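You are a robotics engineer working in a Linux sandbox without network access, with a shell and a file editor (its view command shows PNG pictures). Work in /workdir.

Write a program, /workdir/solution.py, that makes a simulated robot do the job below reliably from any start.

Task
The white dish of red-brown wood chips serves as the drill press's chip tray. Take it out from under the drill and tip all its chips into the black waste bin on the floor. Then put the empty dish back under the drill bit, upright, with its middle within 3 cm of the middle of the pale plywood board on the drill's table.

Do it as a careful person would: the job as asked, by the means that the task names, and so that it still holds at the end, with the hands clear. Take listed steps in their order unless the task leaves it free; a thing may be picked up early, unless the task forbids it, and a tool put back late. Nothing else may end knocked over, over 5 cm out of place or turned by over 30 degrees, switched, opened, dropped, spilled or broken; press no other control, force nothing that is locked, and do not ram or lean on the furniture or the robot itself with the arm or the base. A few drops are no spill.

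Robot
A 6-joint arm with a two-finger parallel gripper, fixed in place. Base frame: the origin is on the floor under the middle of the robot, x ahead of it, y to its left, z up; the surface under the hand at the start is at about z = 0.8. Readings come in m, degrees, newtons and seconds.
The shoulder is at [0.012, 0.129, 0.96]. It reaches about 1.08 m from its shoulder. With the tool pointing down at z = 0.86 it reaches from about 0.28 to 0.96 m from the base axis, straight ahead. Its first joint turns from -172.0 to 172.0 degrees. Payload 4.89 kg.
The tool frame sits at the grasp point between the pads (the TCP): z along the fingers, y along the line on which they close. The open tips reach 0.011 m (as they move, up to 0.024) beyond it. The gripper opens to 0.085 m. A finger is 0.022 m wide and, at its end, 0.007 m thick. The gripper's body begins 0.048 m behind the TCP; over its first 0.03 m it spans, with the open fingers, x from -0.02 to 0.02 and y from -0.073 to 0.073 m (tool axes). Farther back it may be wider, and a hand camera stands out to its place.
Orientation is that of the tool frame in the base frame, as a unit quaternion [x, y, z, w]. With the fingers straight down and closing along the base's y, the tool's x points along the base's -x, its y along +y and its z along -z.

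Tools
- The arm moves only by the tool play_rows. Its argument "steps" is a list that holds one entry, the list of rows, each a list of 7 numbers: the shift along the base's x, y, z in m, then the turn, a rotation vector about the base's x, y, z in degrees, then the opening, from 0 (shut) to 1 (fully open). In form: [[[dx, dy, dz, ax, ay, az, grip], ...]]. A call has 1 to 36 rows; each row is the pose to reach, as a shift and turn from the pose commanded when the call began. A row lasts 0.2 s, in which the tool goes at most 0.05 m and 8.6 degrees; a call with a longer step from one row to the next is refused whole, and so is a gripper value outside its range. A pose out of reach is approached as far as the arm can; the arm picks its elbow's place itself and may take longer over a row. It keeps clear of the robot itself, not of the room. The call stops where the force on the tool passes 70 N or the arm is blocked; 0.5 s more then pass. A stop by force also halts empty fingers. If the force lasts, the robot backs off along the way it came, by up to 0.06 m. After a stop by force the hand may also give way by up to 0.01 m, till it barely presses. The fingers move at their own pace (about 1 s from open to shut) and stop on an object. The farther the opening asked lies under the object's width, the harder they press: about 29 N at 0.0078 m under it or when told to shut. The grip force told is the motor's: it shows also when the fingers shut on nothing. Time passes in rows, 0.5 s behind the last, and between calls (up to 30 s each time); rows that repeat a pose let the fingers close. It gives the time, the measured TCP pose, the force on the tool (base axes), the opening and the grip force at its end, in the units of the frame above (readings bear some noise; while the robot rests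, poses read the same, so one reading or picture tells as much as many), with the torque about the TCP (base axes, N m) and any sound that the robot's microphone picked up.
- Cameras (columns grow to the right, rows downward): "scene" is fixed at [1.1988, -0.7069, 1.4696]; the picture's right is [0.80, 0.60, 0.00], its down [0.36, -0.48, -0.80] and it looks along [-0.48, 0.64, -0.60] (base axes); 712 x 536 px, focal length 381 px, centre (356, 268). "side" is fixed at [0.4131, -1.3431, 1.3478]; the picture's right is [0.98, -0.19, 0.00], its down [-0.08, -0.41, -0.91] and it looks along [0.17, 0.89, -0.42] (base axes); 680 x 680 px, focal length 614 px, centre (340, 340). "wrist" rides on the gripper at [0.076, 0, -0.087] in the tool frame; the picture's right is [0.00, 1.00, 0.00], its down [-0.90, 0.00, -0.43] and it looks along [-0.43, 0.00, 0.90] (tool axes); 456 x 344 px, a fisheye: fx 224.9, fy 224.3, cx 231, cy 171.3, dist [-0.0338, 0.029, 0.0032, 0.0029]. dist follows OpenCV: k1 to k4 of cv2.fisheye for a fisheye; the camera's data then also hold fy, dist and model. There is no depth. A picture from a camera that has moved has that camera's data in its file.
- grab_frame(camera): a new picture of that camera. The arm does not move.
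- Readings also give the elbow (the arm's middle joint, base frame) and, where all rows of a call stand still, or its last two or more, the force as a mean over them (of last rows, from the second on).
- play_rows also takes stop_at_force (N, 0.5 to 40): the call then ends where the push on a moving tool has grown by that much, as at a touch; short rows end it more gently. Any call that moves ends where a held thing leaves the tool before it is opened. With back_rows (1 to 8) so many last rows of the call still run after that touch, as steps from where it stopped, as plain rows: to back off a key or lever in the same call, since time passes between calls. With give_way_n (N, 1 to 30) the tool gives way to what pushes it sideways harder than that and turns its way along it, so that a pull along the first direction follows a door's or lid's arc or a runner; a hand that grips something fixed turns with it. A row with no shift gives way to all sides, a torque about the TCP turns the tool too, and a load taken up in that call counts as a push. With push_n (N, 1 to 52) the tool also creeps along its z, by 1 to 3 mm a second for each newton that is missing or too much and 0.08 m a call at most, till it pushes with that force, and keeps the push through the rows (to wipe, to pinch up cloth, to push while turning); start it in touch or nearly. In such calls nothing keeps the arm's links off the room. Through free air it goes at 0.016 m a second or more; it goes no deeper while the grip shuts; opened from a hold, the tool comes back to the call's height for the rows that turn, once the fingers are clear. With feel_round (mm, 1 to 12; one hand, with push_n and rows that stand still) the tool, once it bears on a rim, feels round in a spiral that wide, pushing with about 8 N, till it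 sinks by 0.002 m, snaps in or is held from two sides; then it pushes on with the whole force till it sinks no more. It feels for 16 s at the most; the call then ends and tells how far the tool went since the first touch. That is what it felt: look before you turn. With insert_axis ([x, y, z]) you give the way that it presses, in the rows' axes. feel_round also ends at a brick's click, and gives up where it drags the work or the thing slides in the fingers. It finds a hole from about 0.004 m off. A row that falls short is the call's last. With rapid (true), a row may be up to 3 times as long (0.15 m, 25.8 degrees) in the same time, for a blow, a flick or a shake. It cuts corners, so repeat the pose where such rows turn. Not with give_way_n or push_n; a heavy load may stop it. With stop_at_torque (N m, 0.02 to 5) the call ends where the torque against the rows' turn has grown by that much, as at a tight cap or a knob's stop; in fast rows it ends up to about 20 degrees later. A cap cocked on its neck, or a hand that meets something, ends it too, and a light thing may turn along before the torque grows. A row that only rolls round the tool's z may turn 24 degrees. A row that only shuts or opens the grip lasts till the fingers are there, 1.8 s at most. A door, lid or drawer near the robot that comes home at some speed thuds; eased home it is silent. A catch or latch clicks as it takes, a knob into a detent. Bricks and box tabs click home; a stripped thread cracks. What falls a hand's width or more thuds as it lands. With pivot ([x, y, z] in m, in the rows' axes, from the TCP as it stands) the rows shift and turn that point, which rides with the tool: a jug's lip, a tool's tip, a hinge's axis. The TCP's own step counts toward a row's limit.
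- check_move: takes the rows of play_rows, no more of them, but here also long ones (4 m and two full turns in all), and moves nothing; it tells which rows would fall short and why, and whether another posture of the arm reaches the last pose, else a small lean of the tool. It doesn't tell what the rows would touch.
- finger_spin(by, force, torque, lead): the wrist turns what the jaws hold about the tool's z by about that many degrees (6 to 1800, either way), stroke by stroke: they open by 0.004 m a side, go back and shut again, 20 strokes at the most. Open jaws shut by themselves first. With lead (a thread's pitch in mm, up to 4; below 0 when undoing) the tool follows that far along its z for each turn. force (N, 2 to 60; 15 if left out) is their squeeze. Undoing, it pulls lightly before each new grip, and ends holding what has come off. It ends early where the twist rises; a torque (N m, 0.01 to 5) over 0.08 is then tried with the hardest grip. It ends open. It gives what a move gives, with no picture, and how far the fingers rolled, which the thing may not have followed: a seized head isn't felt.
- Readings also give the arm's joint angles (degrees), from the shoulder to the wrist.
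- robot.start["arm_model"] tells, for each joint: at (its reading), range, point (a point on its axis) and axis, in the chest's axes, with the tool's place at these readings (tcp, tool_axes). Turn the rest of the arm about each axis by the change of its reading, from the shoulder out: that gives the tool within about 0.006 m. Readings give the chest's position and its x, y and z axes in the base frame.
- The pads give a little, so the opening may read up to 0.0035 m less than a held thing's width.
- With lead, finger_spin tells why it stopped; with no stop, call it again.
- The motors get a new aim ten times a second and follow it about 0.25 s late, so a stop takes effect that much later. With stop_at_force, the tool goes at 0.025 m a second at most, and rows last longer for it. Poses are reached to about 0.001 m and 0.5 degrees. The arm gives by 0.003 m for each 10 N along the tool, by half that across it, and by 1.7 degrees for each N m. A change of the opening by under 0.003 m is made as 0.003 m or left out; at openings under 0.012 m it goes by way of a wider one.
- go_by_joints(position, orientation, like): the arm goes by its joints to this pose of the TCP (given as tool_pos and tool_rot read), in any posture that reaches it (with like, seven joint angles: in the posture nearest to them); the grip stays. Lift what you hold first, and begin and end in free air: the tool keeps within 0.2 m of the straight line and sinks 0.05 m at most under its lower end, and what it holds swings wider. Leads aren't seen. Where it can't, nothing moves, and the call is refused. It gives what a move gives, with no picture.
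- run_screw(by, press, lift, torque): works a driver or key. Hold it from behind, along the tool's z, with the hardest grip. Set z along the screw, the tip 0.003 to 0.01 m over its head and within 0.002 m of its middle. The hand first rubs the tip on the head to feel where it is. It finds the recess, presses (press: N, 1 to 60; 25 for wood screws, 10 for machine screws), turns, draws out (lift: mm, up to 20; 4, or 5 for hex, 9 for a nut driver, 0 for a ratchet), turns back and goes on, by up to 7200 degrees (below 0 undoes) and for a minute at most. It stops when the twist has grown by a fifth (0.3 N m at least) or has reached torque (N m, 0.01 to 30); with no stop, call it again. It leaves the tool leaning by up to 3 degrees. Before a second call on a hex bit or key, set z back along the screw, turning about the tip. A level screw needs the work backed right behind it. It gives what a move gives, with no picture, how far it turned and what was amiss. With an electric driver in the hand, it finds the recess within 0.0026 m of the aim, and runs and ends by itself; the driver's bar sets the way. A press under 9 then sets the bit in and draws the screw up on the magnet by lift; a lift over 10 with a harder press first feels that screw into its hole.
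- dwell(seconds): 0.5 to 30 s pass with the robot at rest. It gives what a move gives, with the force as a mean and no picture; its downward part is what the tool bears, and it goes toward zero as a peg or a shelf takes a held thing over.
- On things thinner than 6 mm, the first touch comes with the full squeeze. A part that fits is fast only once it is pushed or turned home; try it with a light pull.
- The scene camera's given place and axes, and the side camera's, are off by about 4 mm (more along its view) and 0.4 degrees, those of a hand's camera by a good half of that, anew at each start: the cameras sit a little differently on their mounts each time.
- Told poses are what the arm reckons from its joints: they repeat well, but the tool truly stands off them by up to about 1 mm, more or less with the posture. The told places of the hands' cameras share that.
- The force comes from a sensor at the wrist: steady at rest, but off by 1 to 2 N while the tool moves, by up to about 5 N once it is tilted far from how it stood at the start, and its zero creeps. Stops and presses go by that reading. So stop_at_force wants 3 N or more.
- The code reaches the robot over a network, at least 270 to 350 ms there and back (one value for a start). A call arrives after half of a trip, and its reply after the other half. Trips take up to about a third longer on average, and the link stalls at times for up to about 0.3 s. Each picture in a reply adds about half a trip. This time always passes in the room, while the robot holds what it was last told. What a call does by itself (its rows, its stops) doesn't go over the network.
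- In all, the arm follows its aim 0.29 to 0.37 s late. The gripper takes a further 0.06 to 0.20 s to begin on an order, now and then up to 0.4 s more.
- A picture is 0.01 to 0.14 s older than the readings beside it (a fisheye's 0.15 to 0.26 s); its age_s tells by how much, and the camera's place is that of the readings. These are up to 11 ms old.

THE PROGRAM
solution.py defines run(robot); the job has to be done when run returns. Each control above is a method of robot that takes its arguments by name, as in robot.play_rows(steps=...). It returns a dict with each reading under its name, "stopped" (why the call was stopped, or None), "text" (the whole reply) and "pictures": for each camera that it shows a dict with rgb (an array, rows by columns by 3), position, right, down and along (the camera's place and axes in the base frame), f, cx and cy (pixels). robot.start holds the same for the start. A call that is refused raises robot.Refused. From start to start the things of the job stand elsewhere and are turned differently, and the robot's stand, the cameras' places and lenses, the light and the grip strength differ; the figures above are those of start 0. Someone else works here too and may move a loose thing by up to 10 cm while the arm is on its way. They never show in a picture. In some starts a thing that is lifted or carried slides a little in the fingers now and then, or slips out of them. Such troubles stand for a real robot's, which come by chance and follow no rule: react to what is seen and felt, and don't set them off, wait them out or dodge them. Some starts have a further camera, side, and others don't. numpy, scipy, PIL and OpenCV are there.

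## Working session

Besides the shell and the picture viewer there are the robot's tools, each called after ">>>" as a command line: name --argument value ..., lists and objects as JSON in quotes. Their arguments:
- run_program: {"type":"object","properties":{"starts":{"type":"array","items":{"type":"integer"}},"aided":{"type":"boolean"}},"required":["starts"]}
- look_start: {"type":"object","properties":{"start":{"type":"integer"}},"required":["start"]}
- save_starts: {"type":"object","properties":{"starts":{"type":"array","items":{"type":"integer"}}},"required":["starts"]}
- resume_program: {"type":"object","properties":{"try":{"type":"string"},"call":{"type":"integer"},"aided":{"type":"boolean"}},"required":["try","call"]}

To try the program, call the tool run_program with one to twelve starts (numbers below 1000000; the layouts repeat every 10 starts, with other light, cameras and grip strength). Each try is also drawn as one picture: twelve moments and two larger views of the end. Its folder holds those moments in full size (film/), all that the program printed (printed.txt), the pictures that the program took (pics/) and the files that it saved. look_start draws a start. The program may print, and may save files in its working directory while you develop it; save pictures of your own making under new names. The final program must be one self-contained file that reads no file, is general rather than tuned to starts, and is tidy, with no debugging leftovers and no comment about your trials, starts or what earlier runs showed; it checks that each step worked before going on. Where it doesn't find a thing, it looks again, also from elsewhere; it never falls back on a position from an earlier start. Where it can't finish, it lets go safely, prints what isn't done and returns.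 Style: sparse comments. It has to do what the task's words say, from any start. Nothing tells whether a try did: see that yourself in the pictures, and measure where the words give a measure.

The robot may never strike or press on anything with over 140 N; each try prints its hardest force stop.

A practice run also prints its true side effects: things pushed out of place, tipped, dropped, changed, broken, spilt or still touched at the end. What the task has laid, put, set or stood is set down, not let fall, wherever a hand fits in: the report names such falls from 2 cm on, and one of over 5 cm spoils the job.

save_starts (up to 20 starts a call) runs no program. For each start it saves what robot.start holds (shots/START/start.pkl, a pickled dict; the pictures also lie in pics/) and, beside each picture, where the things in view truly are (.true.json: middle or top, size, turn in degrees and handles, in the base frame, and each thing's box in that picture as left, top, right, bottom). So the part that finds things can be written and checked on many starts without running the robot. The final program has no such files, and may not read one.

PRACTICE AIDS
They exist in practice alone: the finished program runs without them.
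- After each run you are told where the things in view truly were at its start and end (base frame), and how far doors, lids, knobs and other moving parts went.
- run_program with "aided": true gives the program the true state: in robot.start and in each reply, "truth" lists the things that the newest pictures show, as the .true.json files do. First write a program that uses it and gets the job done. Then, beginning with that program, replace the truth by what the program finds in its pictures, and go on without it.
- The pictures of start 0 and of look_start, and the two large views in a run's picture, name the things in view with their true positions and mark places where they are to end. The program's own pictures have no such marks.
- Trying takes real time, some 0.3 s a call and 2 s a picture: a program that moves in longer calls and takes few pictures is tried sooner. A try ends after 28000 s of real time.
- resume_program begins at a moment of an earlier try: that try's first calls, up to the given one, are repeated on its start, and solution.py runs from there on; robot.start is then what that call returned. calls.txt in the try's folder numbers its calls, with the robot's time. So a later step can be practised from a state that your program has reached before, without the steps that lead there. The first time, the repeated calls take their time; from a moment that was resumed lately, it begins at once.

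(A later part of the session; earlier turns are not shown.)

View /workdir/runs/026_start101/film.png

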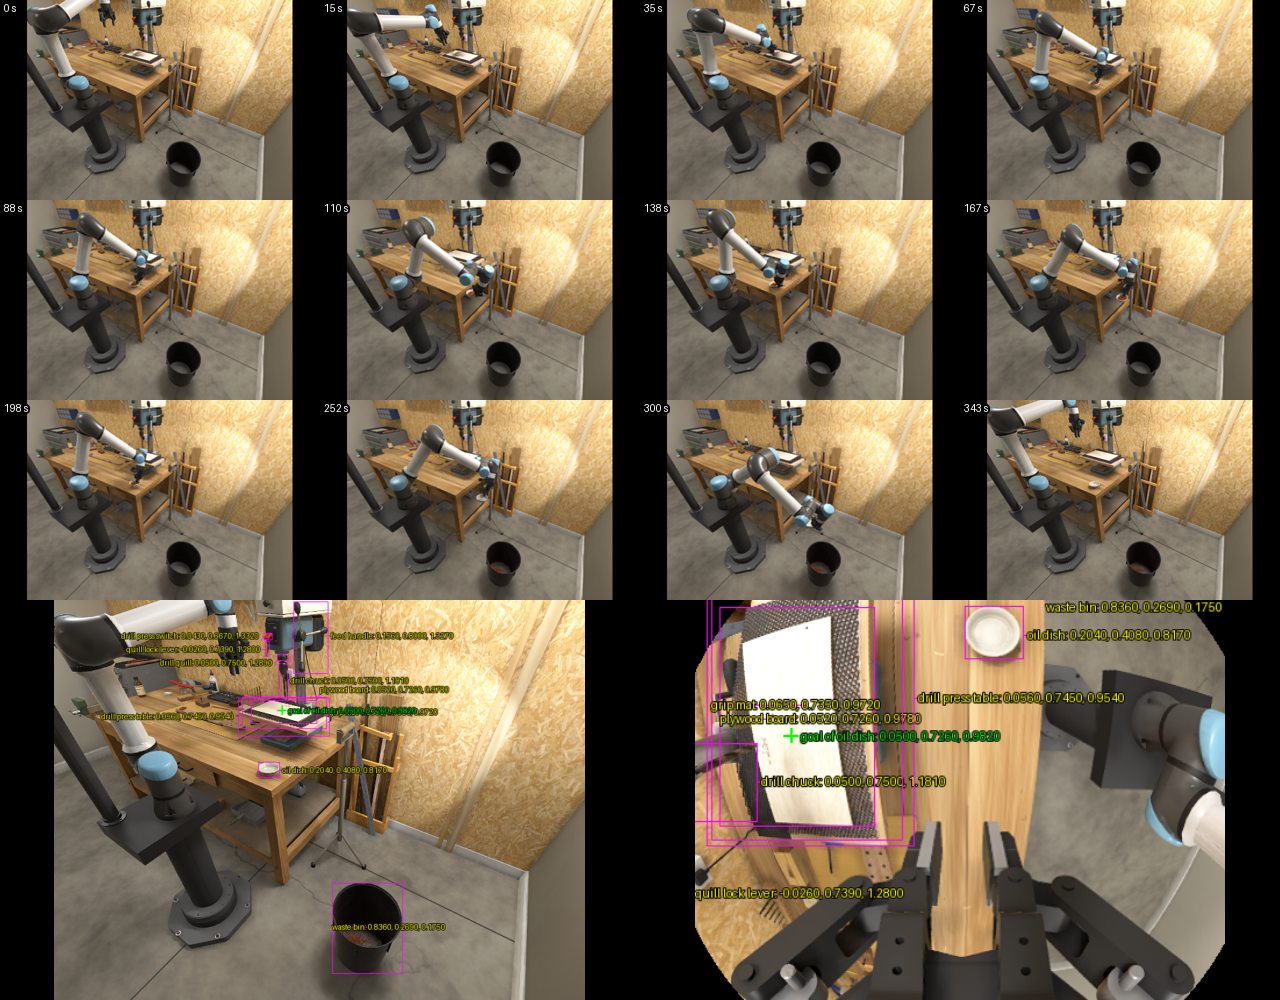

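```bash
cd /workdir && cat src/a_base.py src/c_plan.py
```

```text
"""Empties the drill press's chip dish into the waste bin and puts it back under the bit."""
import itertools

import cv2
import numpy as np
from scipy.ndimage import uniform_filter1d
from scipy.optimize import least_squares
from scipy.spatial.transform import Rotation

UP = np.array([0.0, 0.0, 1.0])

DISH_R, DISH_H, DISH_WALL, DISH_LIP = 0.0495, 0.034, 0.003, 0.004
BOARD_L, BOARD_W = 0.326, 0.175
BIN_R, BIN_H = 0.153, 0.351
BENCH_BELOW_BOARD = 0.182

JAW, FINGERTIP = 0.085, 0.024
STRADDLE, SLIM = 0.021, 0.009
LEAN = np.radians(25)
BITE, STANDOFF, LIFT = 0.031, 0.048, 0.010
TIP, MAX_POURS = np.radians(133), 5
DISH_SEEN, HOLD_SEEN, BIN_SEEN, CHIP_SEEN = 0.18, 0.14, 0.2, 0.0004
SOME_SLIDE, MUCH_SLIDE = 0.006, 0.012

# Boxes round the fixed parts, from the board's middle: along it, toward the column, up.
FIXTURES = np.array([
    [-2.00, 0.26, -0.43, 0.50, -1.00, -BENCH_BELOW_BOARD],  # bench
    [-0.22, 0.25, -0.14, 0.25, -0.18, 0.00],  # drill table
    [0.35, 0.42, -0.11, 0.11, -1.00, 0.01],  # roller stand
    [-0.04, 0.04, 0.14, 0.23, 0.00, 0.30],  # column
    [-0.005, 0.005, 0.019, 0.029, 0.057, 0.17],  # bit
    [-0.025, 0.025, 0.00, 0.05, 0.165, 0.27],  # chuck
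    [-0.07, 0.07, -0.045, 0.40, 0.26, 0.45],  # head
    [-0.03, 0.02, -0.08, 0.00, 0.30, 0.38],  # switch
    [-0.09, 0.09, -0.09, 0.40, 0.42, 0.56],  # belt cover
    [0.07, 0.17, -0.02, 0.30, 0.18, 0.52],  # feed handle
    [-0.10, -0.06, 0.00, 0.05, 0.26, 0.35],  # quill lock
    [-2.00, 2.00, 0.45, 0.60, -1.00, 1.50],  # wall
])
# Balls round the hand and its camera, in the tool frame: x, y, z, radius.
HAND_BALLS = np.array([
    [0, 0.014, -0.015, 0.015], [0, -0.014, -0.015, 0.015], [0, 0.03, -0.045, 0.018], [0, -0.03, -0.045, 0.018],
    [0, 0.046, -0.07, 0.02], [0, -0.046, -0.07, 0.02], [0, 0, -0.1, 0.042], [0, 0, -0.14, 0.042],
    [0, 0, -0.19, 0.042], [0.08, 0, -0.095, 0.03],
])
LINK_R = 0.055
MAST, MAST_TO_ELBOW = np.array([-0.09, -0.17]), 0.102


class Trouble(Exception):
    """The job can't go on."""


class Regrip(Exception):
    """The dish needs a fresh grip."""


class Lost(Exception):
    """The dish has left the fingers."""


# ---------------------------------------------------------------- poses

def heading(angle):
    return np.stack([np.cos(angle), np.sin(angle), np.zeros_like(angle)], -1)


def azimuth(v):
    return np.arctan2(v[..., 1], v[..., 0])


def wrap(angle):
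    return (angle + np.pi) % (2 * np.pi) - np.pi


def turn(axis, angle):
    return Rotation.from_rotvec(np.asarray(axis) * np.asarray(angle)[..., None]).as_matrix()


def pose(p, R=np.eye(3)):
    p = np.asarray(p)
    T = np.zeros(np.broadcast_shapes(p.shape[:-1], R.shape[:-2]) + (4, 4))
    T[..., :3, :3], T[..., :3, 3], T[..., 3, 3] = R, p, 1
    return T


def place(T):
    return T[..., :3, 3]


def shifted(T, by):
    return pose(place(T) + by, T[..., :3, :3])


def apply(T, points):
    return points @ np.swapaxes(T[..., :3, :3], -1, -2) + place(T)[..., None, :]


def rotation_between(A, B):
    return Rotation.from_matrix(B[..., :3, :3] @ np.swapaxes(A[..., :3, :3], -1, -2)).as_rotvec()


def blend(A, B, s):
    s = np.asarray(s)
    return pose(place(A) + s[..., None] * (place(B) - place(A)), turn(rotation_between(A, B), s) @ A[..., :3, :3])


def distance(a, b):
    return np.linalg.norm(a - b, axis=-1)


def step_lengths(path):
    return distance(place(path[1:]), place(path[:-1]))


def leaning(p, facing, lean):
    """The hand at p, its fingers leaning toward facing and closing that way, its camera on the right."""
    z = np.sin(lean) * heading(facing) - np.cos(lean) * UP
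    x = heading(facing - np.pi / 2)
    return pose(p, np.c_[x, np.cross(z, x), z])


def pinch(dish_at, facing):
    """The hand on the near wall of a dish that stands at dish_at."""
    rim = leaning(dish_at - (DISH_R - DISH_WALL / 2) * heading(facing) + DISH_H * UP, facing, LEAN)
    return shifted(rim, (BITE - FINGERTIP) * rim[:3, 2])


def backed(T, by):
    return shifted(T, -by * T[:3, 2])


# The dish in the tool frame. Its own frame has the origin under its middle and x away from the fingers.
IDEAL_HOLD = np.linalg.inv(pinch(np.zeros(3), 0.0))


# ---------------------------------------------------------------- planning

class Planner:
    def __init__(self, start):
        model = start["arm_model"]
        points = np.array(model["point"]) + start["chest position"]
        tcp = np.array(model["tcp"]) + start["chest position"]
        left = heading(np.radians(model["at"][0] + 90))
        self.origin = points[0]
        self.side = (points - self.origin) @ left
        flat = points - np.outer(self.side, left)
        self.upper, self.fore = np.linalg.norm(flat[3] - flat[1]), np.linalg.norm(flat[4] - flat[3])
        link = -np.array(model["axis"][5])
        self.neck = (tcp - points[5]) @ link
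        self.hand = np.linalg.norm(tcp - points[5] - self.neck * link)
        self.limits = np.radians(np.delete(model["range"], 2, axis=0))
        self.board = self.bin = None

    def posture(self, path):
        """Joint angles, the places of elbow and wrist joints, and the reach to spare, for each pose."""
        x, z = path[:, :3, 0], path[:, :3, 2]
        wrist = place(path) - self.hand * z
        w = wrist - self.origin
        q1 = azimuth(w) - np.arcsin(np.clip(self.side[5] / np.hypot(w[:, 0], w[:, 1]), -1, 1))
        out, left = heading(q1), heading(q1 + np.pi / 2)
        q5 = np.arccos(np.clip((z * left).sum(1), -1, 1))
        neck = np.unwrap(np.pi / 2 + np.arctan2(-(z * out).sum(1), -z[:, 2]))
        link = np.sin(neck)[:, None] * out + np.cos(neck)[:, None] * UP
        knuckle = wrist - self.neck * link
        ahead, above = ((knuckle - self.origin) * out).sum(1), knuckle[:, 2] - self.origin[2]
        span = np.hypot(ahead, above)
        q3 = np.arccos(np.clip((span**2 - self.upper**2 - self.fore**2) / (2 * self.upper * self.fore), -1, 1))
        q2 = np.arctan2(ahead, above) - np.arctan2(self.fore * np.sin(q3), self.upper + self.fore * np.cos(q3))
        q4 = q2 + q3 - neck + np.pi / 2
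        q6 = np.unwrap(np.arctan2(-(x * np.cross(z, link)).sum(1), -(x * link).sum(1)))
        elbow = self.origin + self.upper * (np.sin(q2)[:, None] * out + np.cos(q2)[:, None] * UP) + self.side[3] * left
        joints = np.stack([elbow, knuckle + (self.side[4] - self.side[5]) * left, knuckle, wrist], 1)
        return np.c_[q1, q2, q3, q4, q5, q6], joints, self.upper + self.fore - span

    def room(self, path, hold=None):
        """For each pose, the clearance of arm, hand and held dish; -1 where the arm can't take the pose."""
        q, joints, spare = self.posture(path)
        hand, hand_r = apply(path, HAND_BALLS[:, :3]), HAND_BALLS[:, 3]
        if hold is not None:
            ring = 0.03 * heading(np.arange(6) * np.pi / 3) + DISH_H / 2 * UP
            hand, hand_r = np.concatenate([hand, apply(path @ hold, ring)], 1), np.r_[hand_r, [0.023] * 6]
        forearm = joints[:, :1] + np.linspace(0, 1, 7)[:, None] * (joints[:, 1:2] - joints[:, :1])
        balls, radii = np.concatenate([hand, forearm, joints[:, 2:]], 1), np.r_[hand_r, [LINK_R] * 9]
        gap = np.ones(balls.shape[:2])
        if self.board is not None:
            local = apply(np.linalg.inv(self.board), balls)[..., None, :]
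            outside = np.maximum(np.maximum(FIXTURES[:, 0::2] - local, local - FIXTURES[:, 1::2]), 0)
            gap = np.linalg.norm(outside, axis=-1).min(-1)
        if self.bin is not None:
            beside = np.maximum(np.linalg.norm(balls[..., :2] - self.bin[:2], axis=-1) - BIN_R, 0)
            gap = np.minimum(gap, np.hypot(beside, np.maximum(balls[..., 2] - BIN_H, 0)))
        to_forearm = np.linalg.norm(hand[:, :, None] - forearm[:, None], axis=-1).min(2) - hand_r - LINK_R
        able = ((q > self.limits[:, 0] + 0.06) & (q < self.limits[:, 1] - 0.06)).all(1)
        able &= (np.sin(q[:, 4]) > 0.27) & (spare > 0.012) & (to_forearm.min(1) > 0.01)
        elbow = joints[:, :1] + np.linspace(0, self.side[1], 5)[:, None] * heading(q[:, :1] + np.pi / 2)
        to_mast = 3 * (distance(elbow[..., :2], MAST).min(1) - MAST_TO_ELBOW)
        return np.where(able, np.minimum((gap - radii).min(1), to_mast), -1.0)

    def polar(self, T):
        v = place(T) - self.origin
        return np.array([np.hypot(v[0], v[1]), azimuth(v), v[2]])

    def routes(self, A, B):
        """Ways from A to B that arc round the arm's base, with and without a via point, turning either way."""
        a, b = self.polar(A), self.polar(B)
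        least = wrap(azimuth(B[:3, 0]) - azimuth(A[:3, 0]))
        vias = [(a + b) / 2]
        for share, inward, rise in itertools.product((0.02, 0.25, 0.5, 0.75, 0.98), (0, 0.1, 0.2), (0, 0.07)):
            via = a + share * (b - a)
            vias.append([via[0] - inward, via[1], max(a[2], b[2]) + rise])
        for via in vias:
            r, angle, z = np.r_[np.linspace(a, via, 13), np.linspace(via, b, 13)[1:]].T
            points = self.origin + r[:, None] * heading(angle) + z[:, None] * UP
            run = np.r_[0, np.cumsum(np.linalg.norm(np.diff(points, axis=0), axis=1) + 1e-5)]
            share = run / run[-1]
            for yaw in (least, least - np.copysign(2 * np.pi, least)):
                tilt = blend(A, pose(place(A), turn(UP, -yaw) @ B[:3, :3]), share)[:, :3, :3]
                yield run[-1] + 0.03 * abs(yaw), pose(points, turn(UP, share * yaw) @ tilt)

    def route(self, A, B, hold=None, then=None, margins=(0.04, 0.025, 0.012)):
        """The shortest way from A to B with the widest margin, after which the poses in then can be run; or None."""
        at_start, at_end = self.room(A[None], hold)[0], self.room(B[None], hold)[0]
        if at_end < -0.015:
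            return None
        ways = [way for _, way in sorted(self.routes(A, B), key=lambda option: option[0])]
        for margin, way in itertools.product(margins, ways):
            needed = np.minimum(max(at_start, -0.03) + 0.15 * distance(place(way), place(A)),
                                at_end + 0.15 * distance(place(way), place(B))) - 0.005
            room = self.room(way if then is None else np.r_[way, then], hold)
            if (room[:len(way)] > needed.clip(max=margin))[1:].all() and (room[len(way):] > 0).all():
                return way
        return None

    def grip_room(self, dish, facing):
        T = pinch(dish, facing)
        return min(self.room(np.stack([T, backed(T, STANDOFF)])).min(), 0.015)

    def grip(self, dish, facing):
        """The pinch on the standing dish, turned off the given facing as far as the room calls for."""
        offsets = np.radians(np.arange(-60, 61, 10))
        return pinch(dish, facing + max(offsets, key=lambda by: self.grip_room(dish, facing + by) - 0.006 * abs(by)))

    def tipping(self, hold, height, short, toward, twist):
        """Tool poses that tip the dish over its far lip, with the lip over the bin."""
        angles = np.linspace(0, TIP, 20)
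        outward = azimuth(self.bin - self.origin)
        yaws = outward + toward + twist * (1 - angles / TIP)
        R = turn(UP, yaws) @ turn([0, 1, 0], angles)
        still_calm = np.clip(1 - angles / np.radians(40), 0, 1)
        lips = self.bin + (BIN_H + height) * UP - 0.015 * heading(yaws)
        lips -= (short + 0.03 * still_calm)[:, None] * heading(outward)
        return pose(lips - R @ [DISH_R, 0, DISH_H], R) @ np.linalg.inv(hold)

    def pour(self, start, hold):
        """(Way to the bin, tipping poses), as low and as well centred as the arm allows."""
        options = itertools.product(np.arange(0.18, 0.55, 0.04), (0, 0.025, 0.05, 0.075),
                                    np.radians(np.arange(140, 300, 10)), np.radians([0, 40, -40, 80, -80]))
        for option in sorted(options, key=lambda o: o[0] + 2 * o[1] + 40 * o[1]**2 + 0.02 * abs(o[3])):
            tip = self.tipping(hold, *option)
            if self.room(tip[[0, 10, -1]], hold).min() > 0.04 and self.room(tip, hold).min() > 0.04:
                way = self.route(start, tip[0], hold, then=tip)
                if way is not None:
                    return way, tip
        raise Trouble("the bin is out of reach")

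    def rolling(self, tip, hold):
        """Poses that roll the hand about its own axis at the end of a tip, toward the side with more room."""
        rolls = []
        for sense in (1, -1):
            roll = tip[-1] @ pose(np.zeros(3), turn(UP, sense * np.radians(np.arange(0, 121, 10))))
            free = self.room(np.r_[tip, roll], hold)[len(tip) + 1:] > 0.03
            rolls.append(roll[:1 + np.cumprod(free).sum()])
        return max(rolls, key=len)
```

```bash
cd /workdir && cat src/d_arm.py src/e_job.py
```

```text
# ---------------------------------------------------------------- moving

def legs(path, speed, spin, seconds):
    """The rows along a path, split into calls of about so many seconds that each start and end gently."""
    turns = np.degrees(np.linalg.norm(rotation_between(path[:-1], path[1:]), axis=1))
    clock = np.r_[0, np.cumsum(np.maximum(step_lengths(path) / speed, turns / spin) + 1e-6)]
    calls = int(np.ceil(clock[-1] / seconds))
    cruise = int(np.ceil(clock[-1] / calls / 0.2))
    ramp = min(4, (cruise + 1) // 2)
    rows = np.arange(1, cruise + ramp + 1)
    pace = np.minimum(np.minimum(rows, rows[::-1]), ramp + 1)
    for call in range(calls):
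        at = np.interp((call + np.cumsum(pace) / pace.sum()) * clock[-1] / calls, clock, np.arange(len(path)))
        index = np.minimum(at.astype(int), len(path) - 2)
        yield blend(path[index], path[index + 1], at - index)


class Arm:
    def __init__(self, robot):
        self.robot, self.last = robot, robot.start
        self.opening = STRADDLE
        self.mount = fit_mount(View(robot.start["pictures"]["wrist"]), self.pose, robot.start["width"])

    @property
    def pose(self):
        return pose(self.last["tool_pos"], Rotation.from_quat(self.last["tool_rot"]).as_matrix())

    @property
    def pinching(self):
        return 0.0025 < self.last["width"] < 0.011

    def play(self, poses, **options):
        here = self.pose
        rows = np.c_[place(poses) - place(here), np.degrees(rotation_between(here, poses)),
                     np.full(len(poses), self.opening / JAW)]
        self.last = self.robot.play_rows(steps=[rows.round(5).tolist()], **options)

    def set_opening(self, opening):
        self.opening = opening
        self.play(self.pose[None])

    def step(self, rows, **options):
        """Runs one call; tells whether the tool got to its end."""
        self.play(rows, **options)
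        if self.opening == 0 and not self.pinching:
            raise Lost
        missed = distance(place(self.pose), place(rows[-1])) > 0.01
        missed |= np.linalg.norm(rotation_between(self.pose, rows[-1])) > np.radians(5)
        return not (self.last["stopped"] or missed)

    def strides(self, path, speed=0.15, spin=30.0, seconds=5.0):
        """Follows the path, and yields after each call."""
        for rows in legs(np.array([self.pose, *path]), speed, spin, seconds):
            if not self.step(rows):
                raise Trouble("the arm was stopped on its way")
            yield

    def follow(self, path, **pace):
        for _ in self.strides(path, **pace):
            pass

    def feel(self, path, speed, force=4.0):
        """Creeps along the path; tells whether something was touched."""
        calls = legs(np.array([self.pose, *path]), speed, 10, 6)
        return not all(self.step(rows, stop_at_force=force) for rows in calls)

    def picture(self, camera):
        return self.robot.grab_frame(camera=camera)["pictures"][camera]

    def look(self):
        camera = self.picture("wrist")
        return View({**camera, "position": camera["position"] + self.pose[:3, :3] @ self.mount}, self.pose)


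# ---------------------------------------------------------------- the job

class Job:
    def __init__(self, robot):
        self.robot, self.arm, self.plan = robot, Arm(robot), Planner(robot.start)
        self.board = None
        self.bench_spot = None
        self.dish = self.facing = None
        self.hold, self.slide = None, 0.0
        self.pours = 0
        self.just_poured = False
        self.chips_left = True

    def by_board(self, along, inward, up):
        return apply(self.plan.board, np.array([[along, inward, up]]))[0]

    @property
    def inward(self):
        return azimuth(self.plan.board[:3, 1])

    @property
    def needs_pour(self):
        return self.chips_left and self.pours < MAX_POURS

    def way_to(self, goal):
        return self.plan.route(self.arm.pose, goal, self.hold)

    def travel(self, *goals, speed=0.2):
        """Takes the free hand to the first of the goals that the arm can reach; tells whether there was one."""
        for goal in goals:
            way = self.way_to(goal)
            if way is not None and all(self.arm.step(rows) for rows in legs(way, speed, 30.0, 5.0)):
                return True
            if way is not None and self.arm.last["stopped"]:
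                raise Trouble("the arm was stopped on its way")
        return False

    # ------------------------------------------------------------ finding

    def lookouts(self, along, back, up):
        poses = [leaning(self.by_board(along - 0.025, closer - back, up), self.inward, np.radians(lean))
                 for closer in (0, 0.03) for lean in (20, 10, 0)]
        return [T for T in poses if self.plan.room(T[None])[0] > 0.015]

    def scan_poses(self):
        return [leaning(self.plan.origin + 0.47 * heading(angle) + 0.27 * UP, angle, np.radians(8))
                for angle in np.radians([45, 85, 5, -35, -75])]

    def find_board(self):
        """Measures the board from two places; gives the nearer view."""
        _, hint = spot_board(View(self.robot.start["pictures"]["scene"]), self.plan.origin)
        stations = [[T] for T in self.scan_poses()]
        if hint is not None:
            self.plan.board = board_pose(hint)
            stations.insert(0, self.lookouts(0, 0.27, 0.25))
        for goals in stations:
            arrived = self.travel(*goals)
            self.plan.board = None
            if not arrived:
                continue
            far = self.arm.look()
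            score, guess = spot_board(far, self.plan.origin)
            if score < 0.2:
                continue
            guess, agreement = fit_board([far], guess)
            self.plan.board = board_pose(guess)
            if agreement < 0.6 or not self.travel(*self.lookouts(0, 0.2, 0.17)):
                self.plan.board = None
                continue
            near = self.arm.look()
            self.board, agreement = fit_board([far, near], guess)
            if agreement > 0.6:
                self.plan.board = board_pose(self.board)
                spots = [self.by_board(along, -0.32, -BENCH_BELOW_BOARD) for along in (0.15, 0.1, 0.05, 0)]
                self.bench_spot = next((spot for spot in spots if is_bare(far, spot)), None)
                return near
        raise Trouble("the board wasn't found")

    def fixed_views(self):
        return [View(self.arm.picture(name)) for name in self.robot.start["pictures"] if name != "wrist"]

    def find_bin(self):
        score, at = spot_bin(self.fixed_views(), self.plan.origin, 1.2)
        stations = self.scan_poses()[::-1] if self.hold is None else []
        while score < 0.25 and stations:
            if self.travel(stations.pop(0)):
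                score, at = spot_bin([self.arm.look()], self.plan.origin, 1.2)
        if score < 0.25:
            raise Trouble("the bin wasn't found")
        self.plan.bin = at

    def sight_dish(self, view, near, radius):
        """Looks for the standing dish about near, and notes its place if it is there."""
        if self.pours:
            score, at = fit_empty(view, near, radius)
        else:
            score, at = spot_chips(view, near, radius)
            if score < 0.25:
                return False
            score, at = fit_standing(view, at, 0.02)
        if score < DISH_SEEN:
            return False
        self.dish = at
        return True

    def find_dish(self):
        """Looks over the drill's table and the bench, first where the dish was last."""
        stations = [(self.by_board(along, 0, 0), self.lookouts(along, 0.2, 0.17)) for along in (0, -0.09, 0.09)]
        if self.dish is not None:
            if self.dish[2] < self.board[2] - 0.1:
                for side in (0, 120, 240):
                    facings = self.facing + np.radians(side + np.array([0, 40, -40]))
                    goals = [leaning(self.dish + 0.16 * UP - 0.1 * heading(f), f, LEAN / 2) for f in facings]
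                    stations.append((self.dish, [T for T in goals if self.plan.room(T[None])[0] > 0.015]))
            stations.sort(key=lambda station: distance(station[0], self.dish))
        for near, goals in stations:
            if self.travel(*goals) and self.sight_dish(self.arm.look(), near, 0.18):
                self.facing = azimuth(self.arm.pose[:3, 0]) + np.pi / 2
                return
        raise Trouble("the dish wasn't found")

    # ------------------------------------------------------------ gripping

    def take(self):
        """Comes up to the dish in stages, with a look after each, and grips it."""
        sidesteps = itertools.cycle(np.radians([-20, 30, -30, 20]))
        for stage in range(16):
            grip = self.plan.grip(self.dish, self.facing)
            ready = backed(grip, STANDOFF)
            off = distance(place(self.arm.pose), place(ready))
            if stage and off < 0.005:
                if self.close_on(grip):
                    return
                self.facing = azimuth(grip[:3, 2]) + next(sidesteps)
            else:
                perch = shifted(ready, 0.03 * UP - 0.05 * heading(azimuth(grip[:3, 2])))
                if not self.travel(ready if off < 0.085 else perch, speed=0.12):
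                    raise Trouble("the hand can't get to the dish")
            view = self.arm.look()
            radii = [0.13] if self.pours else [0.02, 0.13]
            if not any(self.sight_dish(view, self.dish, radius) for radius in radii):
                self.find_dish()
        raise Trouble("the dish couldn't be gripped")

    def close_on(self, grip):
        ready = backed(grip, STANDOFF)
        if not self.arm.feel([ready, backed(grip, BITE - 0.009)], 0.025):
            self.arm.set_opening(SLIM)
            if self.sink_to(grip):
                self.arm.set_opening(0)
                if self.arm.pinching and fit_slip(self.arm.look(), 0.0)[0] > HOLD_SEEN:
                    self.hold, self.slide = IDEAL_HOLD, 0.0
                    return True
            self.arm.set_opening(STRADDLE)
        self.arm.follow([ready], speed=0.04)
        return False

    def sink_to(self, grip):
        """Runs the inner pad down the wall, so that few chips get caught behind it; tells whether it got there."""
        def way_left():
            return (place(grip) - place(self.arm.pose)) @ grip[:3, 2]

        for outward in (0.003, 0.001, 0.0):
            goal = shifted(grip, outward * grip[:3, 1])
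            if self.arm.feel([backed(goal, way_left()), goal], 0.012, force=5.0):
                self.arm.follow([backed(self.arm.pose, 0.0015)], speed=0.02)
            if way_left() < 0.004:
                return True
        return False

    def check_hold(self, limit):
        """Measures how the dish lies in the fingers; gives the view past it."""
        view = self.arm.look()
        score, slip = fit_slip(view, self.slide)
        if score > HOLD_SEEN:
            self.hold, self.slide = slid_hold(slip), slip[0]
        if self.slide > limit:
            raise Regrip
        return View(view.camera, view.tool, self.hold)

    def held_at(self, spot, facing):
        return pose(spot, turn(UP, facing)) @ np.linalg.inv(self.hold)

    def over_table(self):
        return (place(self.arm.pose @ self.hold) - place(self.plan.board)) @ heading(self.inward) > -0.12

    def lift_out(self):
        """Lifts the dish; from the drill's table it is first drawn out low, under the bit."""
        start = self.arm.pose
        self.arm.follow([shifted(start, LIFT * UP)], speed=0.03)
        if self.over_table():
            depth = (self.dish - place(self.plan.board)) @ heading(self.inward)
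            back = heading(self.inward)
            self.arm.follow([shifted(start, LIFT * UP - max(depth + 0.05, 0) * back)], speed=0.06)
            self.check_hold(SOME_SLIDE)
            self.arm.follow([shifted(self.arm.pose, 0.04 * UP - 0.07 * back)], speed=0.08)
        else:
            self.arm.follow([shifted(start, 0.05 * UP)], speed=0.08)
        self.check_hold(SOME_SLIDE)

    def set_down(self, spot, facing):
        """Lowers the dish from just over the spot until it stands, lets go and draws the fingers out."""
        if not self.arm.feel([self.held_at(spot - 0.018 * UP, facing)], 0.008):
            raise Trouble("nothing was felt under the dish")
        standing = self.arm.pose @ self.hold
        self.dish, self.facing = np.r_[place(standing)[:2], spot[2]], azimuth(standing[:3, 0])
        self.hold = None
        self.arm.set_opening(STRADDLE)
        self.arm.follow([backed(self.arm.pose, STANDOFF - self.slide)], speed=0.04)
        # The inner pad holds some chips back during a pour, so the next grip goes elsewhere on the rim.
        if self.just_poured:
            self.just_poured = False
            self.facing = max(self.facing + np.radians([-45, 45]), key=lambda f: self.plan.grip_room(self.dish, f))

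    def rest(self):
        """Stands the dish on the nearest free place."""
        here = self.arm.pose @ self.hold
        along = (place(here) - place(self.plan.board)) @ self.plan.board[:3, 0]
        options = [(self.by_board(np.clip(along, -0.1, 0.1), -0.035, 0), self.inward + offset)
                   for offset in np.radians([0, 30, -30])]
        if self.bench_spot is not None:
            options += [(self.bench_spot, azimuth(here[:3, 0]) + offset) for offset in np.radians(range(0, 360, 20))]

        def effort(option):
            return distance(option[0], place(here)) + 0.05 * abs(wrap(option[1] - azimuth(here[:3, 0])))

        for spot, facing in sorted(options, key=effort):
            roomy = self.plan.grip_room(spot, facing) > 0.012
            way = self.way_to(self.held_at(spot + 0.02 * UP, facing)) if roomy else None
            if way is not None:
                for _ in self.arm.strides(way, seconds=3):
                    self.check_hold(np.inf)
                self.set_down(spot, facing)
                return
        raise Trouble("no place to stand the dish could be reached")

    def recover(self):
        """After the dish has slipped out: looks for it on the surface below."""
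        below = place(self.arm.pose @ self.hold)
        self.facing = azimuth(self.arm.pose[:3, 2])
        on_table = self.over_table()
        self.hold = None
        self.arm.set_opening(STRADDLE)
        self.arm.follow([backed(self.arm.pose, 0.035)], speed=0.04)
        below[2] = place(self.plan.board)[2] - (0 if on_table else BENCH_BELOW_BOARD)
        if not self.sight_dish(self.arm.look(), below, 0.13):
            self.find_dish()

    # ------------------------------------------------------------ emptying

    def sight_bin(self, view):
        if distance(view.position[:2], self.plan.bin[:2]) > 0.35:
            return False
        score, at = spot_bin([view], self.plan.bin, 0.16)
        if score > BIN_SEEN:
            self.plan.bin = at
        return score > BIN_SEEN

    def go_to_bin(self):
        """Carries the dish over the bin, as the hand camera sees it; gives the poses that tip it there."""
        for _ in range(6):
            aim = self.plan.bin
            way, tip = self.plan.pour(self.arm.pose, self.hold)
            for _ in self.arm.strides(way, seconds=1.6):
                seen = self.sight_bin(self.check_hold(SOME_SLIDE))
                if distance(self.plan.bin, aim) > 0.02:
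                    break
            else:
                if seen:
                    return tip
                self.find_bin()
        raise Trouble("the bin wasn't seen under the dish")

    def empty(self):
        tip = self.go_to_bin()
        self.arm.follow(tip[:10], speed=0.1, spin=25)
        self.arm.follow(tip[10:], speed=0.1, spin=15)
        self.arm.follow([shifted(tip[-1], 0.012 * (k % 2) * UP) for k in range(1, 9)], speed=0.06)
        if self.pours:
            # Single chips cling to the wall until it overhangs.
            roll = self.plan.rolling(tip, self.hold)
            self.arm.follow(roll, spin=35)
            self.arm.follow(roll[::-1], spin=35)
        self.pours, self.just_poured = self.pours + 1, True
        self.arm.follow(tip[::-1], speed=0.12)
        view = self.check_hold(np.inf)
        self.chips_left = self.pours == 1 or chips_seen(View(view.camera), view.tool @ self.hold) > CHIP_SEEN
        if self.needs_pour:
            raise Regrip

    # ------------------------------------------------------------ putting back

    def remeasure_board(self, view):
        """Looks for the board where it was, and all about."""
        span = np.arange(-0.12, 0.13, 0.01)
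        about = self.board + lattice(span, span, [0.0], np.radians(np.arange(-30, 31, 6)))
        guesses = self.board, about[scored(lambda p: board_patch(view, p, 8), about).argmax()]
        board, agreement = max((fit_board([view], guess, level=True) for guess in guesses), key=lambda fit: fit[1])
        if agreement > 0.6:
            self.board = board

    def bench_is_nearer(self):
        here = place(self.arm.pose @ self.hold)
        return self.bench_spot is not None and distance(here, self.bench_spot) + 0.12 < distance(here, self.board[:3])

    def put_back(self):
        facing = self.inward
        way = self.way_to(self.held_at(self.by_board(0, -0.15, 0.05), facing))
        if way is None:
            raise Trouble("no way back to the drill")
        for _ in self.arm.strides(way, seconds=1.6):
            view = self.check_hold(SOME_SLIDE if self.bench_is_nearer() else np.inf)
        self.remeasure_board(view)
        middle = self.board[:3]
        self.arm.follow([self.held_at(middle + LIFT * UP - 0.05 * heading(facing), facing)], speed=0.08)
        self.check_hold(MUCH_SLIDE)
        level = self.held_at(middle + LIFT * UP - 0.05 * heading(facing), facing)
        if self.arm.feel([level, shifted(level, 0.05 * heading(facing))], 0.025, force=6.0):
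            self.arm.follow([level], speed=0.04)
            raise Regrip
        self.set_down(middle, facing)

    def inspect(self):
        """Whether the dish stands empty on the middle of the board; if so, the hand is left well clear."""
        view = self.arm.look()
        if self.sight_dish(view, self.dish, 0.02):
            whole, standing = View(view.camera), pose(self.dish)
            self.chips_left = strays_seen(whole, standing) > 1 or chips_seen(whole, standing) > CHIP_SEEN
        if self.needs_pour:
            return False
        if not self.travel(*self.lookouts(0, 0.2, 0.17)):
            raise Trouble("the hand can't leave the drill")
        view = self.arm.look()
        self.remeasure_board(view)
        if not self.sight_dish(view, self.dish, 0.15):
            self.find_dish()
        return distance(self.dish[:2], self.board[:2]) < 0.017

    def work(self):
        self.arm.set_opening(STRADDLE)
        view = self.find_board()
        self.find_bin()
        self.facing = self.inward
        if not self.sight_dish(view, place(self.plan.board), 0.2):
            self.find_dish()
        for _ in range(30):
            try:
                if self.hold is not None:
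                    self.rest()
                self.take()
                self.lift_out()
                if self.needs_pour:
                    self.empty()
                self.put_back()
                if self.inspect():
                    return
            except Regrip:
                pass
            except Lost:
                self.recover()
        raise Trouble("the dish won't stay in the fingers")

    def give_up(self):
        if self.hold is not None:
            self.rest()
        self.travel(*self.lookouts(0, 0.27, 0.25))


def run(robot):
    job = Job(robot)
    try:
        job.work()
        if job.chips_left:
            print("Not done: a few chips still cling to the dish.")
    except (Trouble, robot.Refused) as trouble:
        chips = "chips are left in the dish, and " if job.chips_left else ""
        print(f"Not done: {chips}the dish isn't back on the middle of the board: {trouble}.")
        try:
            if job.plan.board is not None:
                job.give_up()
        except (Trouble, Lost, robot.Refused):
            print("The dish couldn't be stood down safely.")
```

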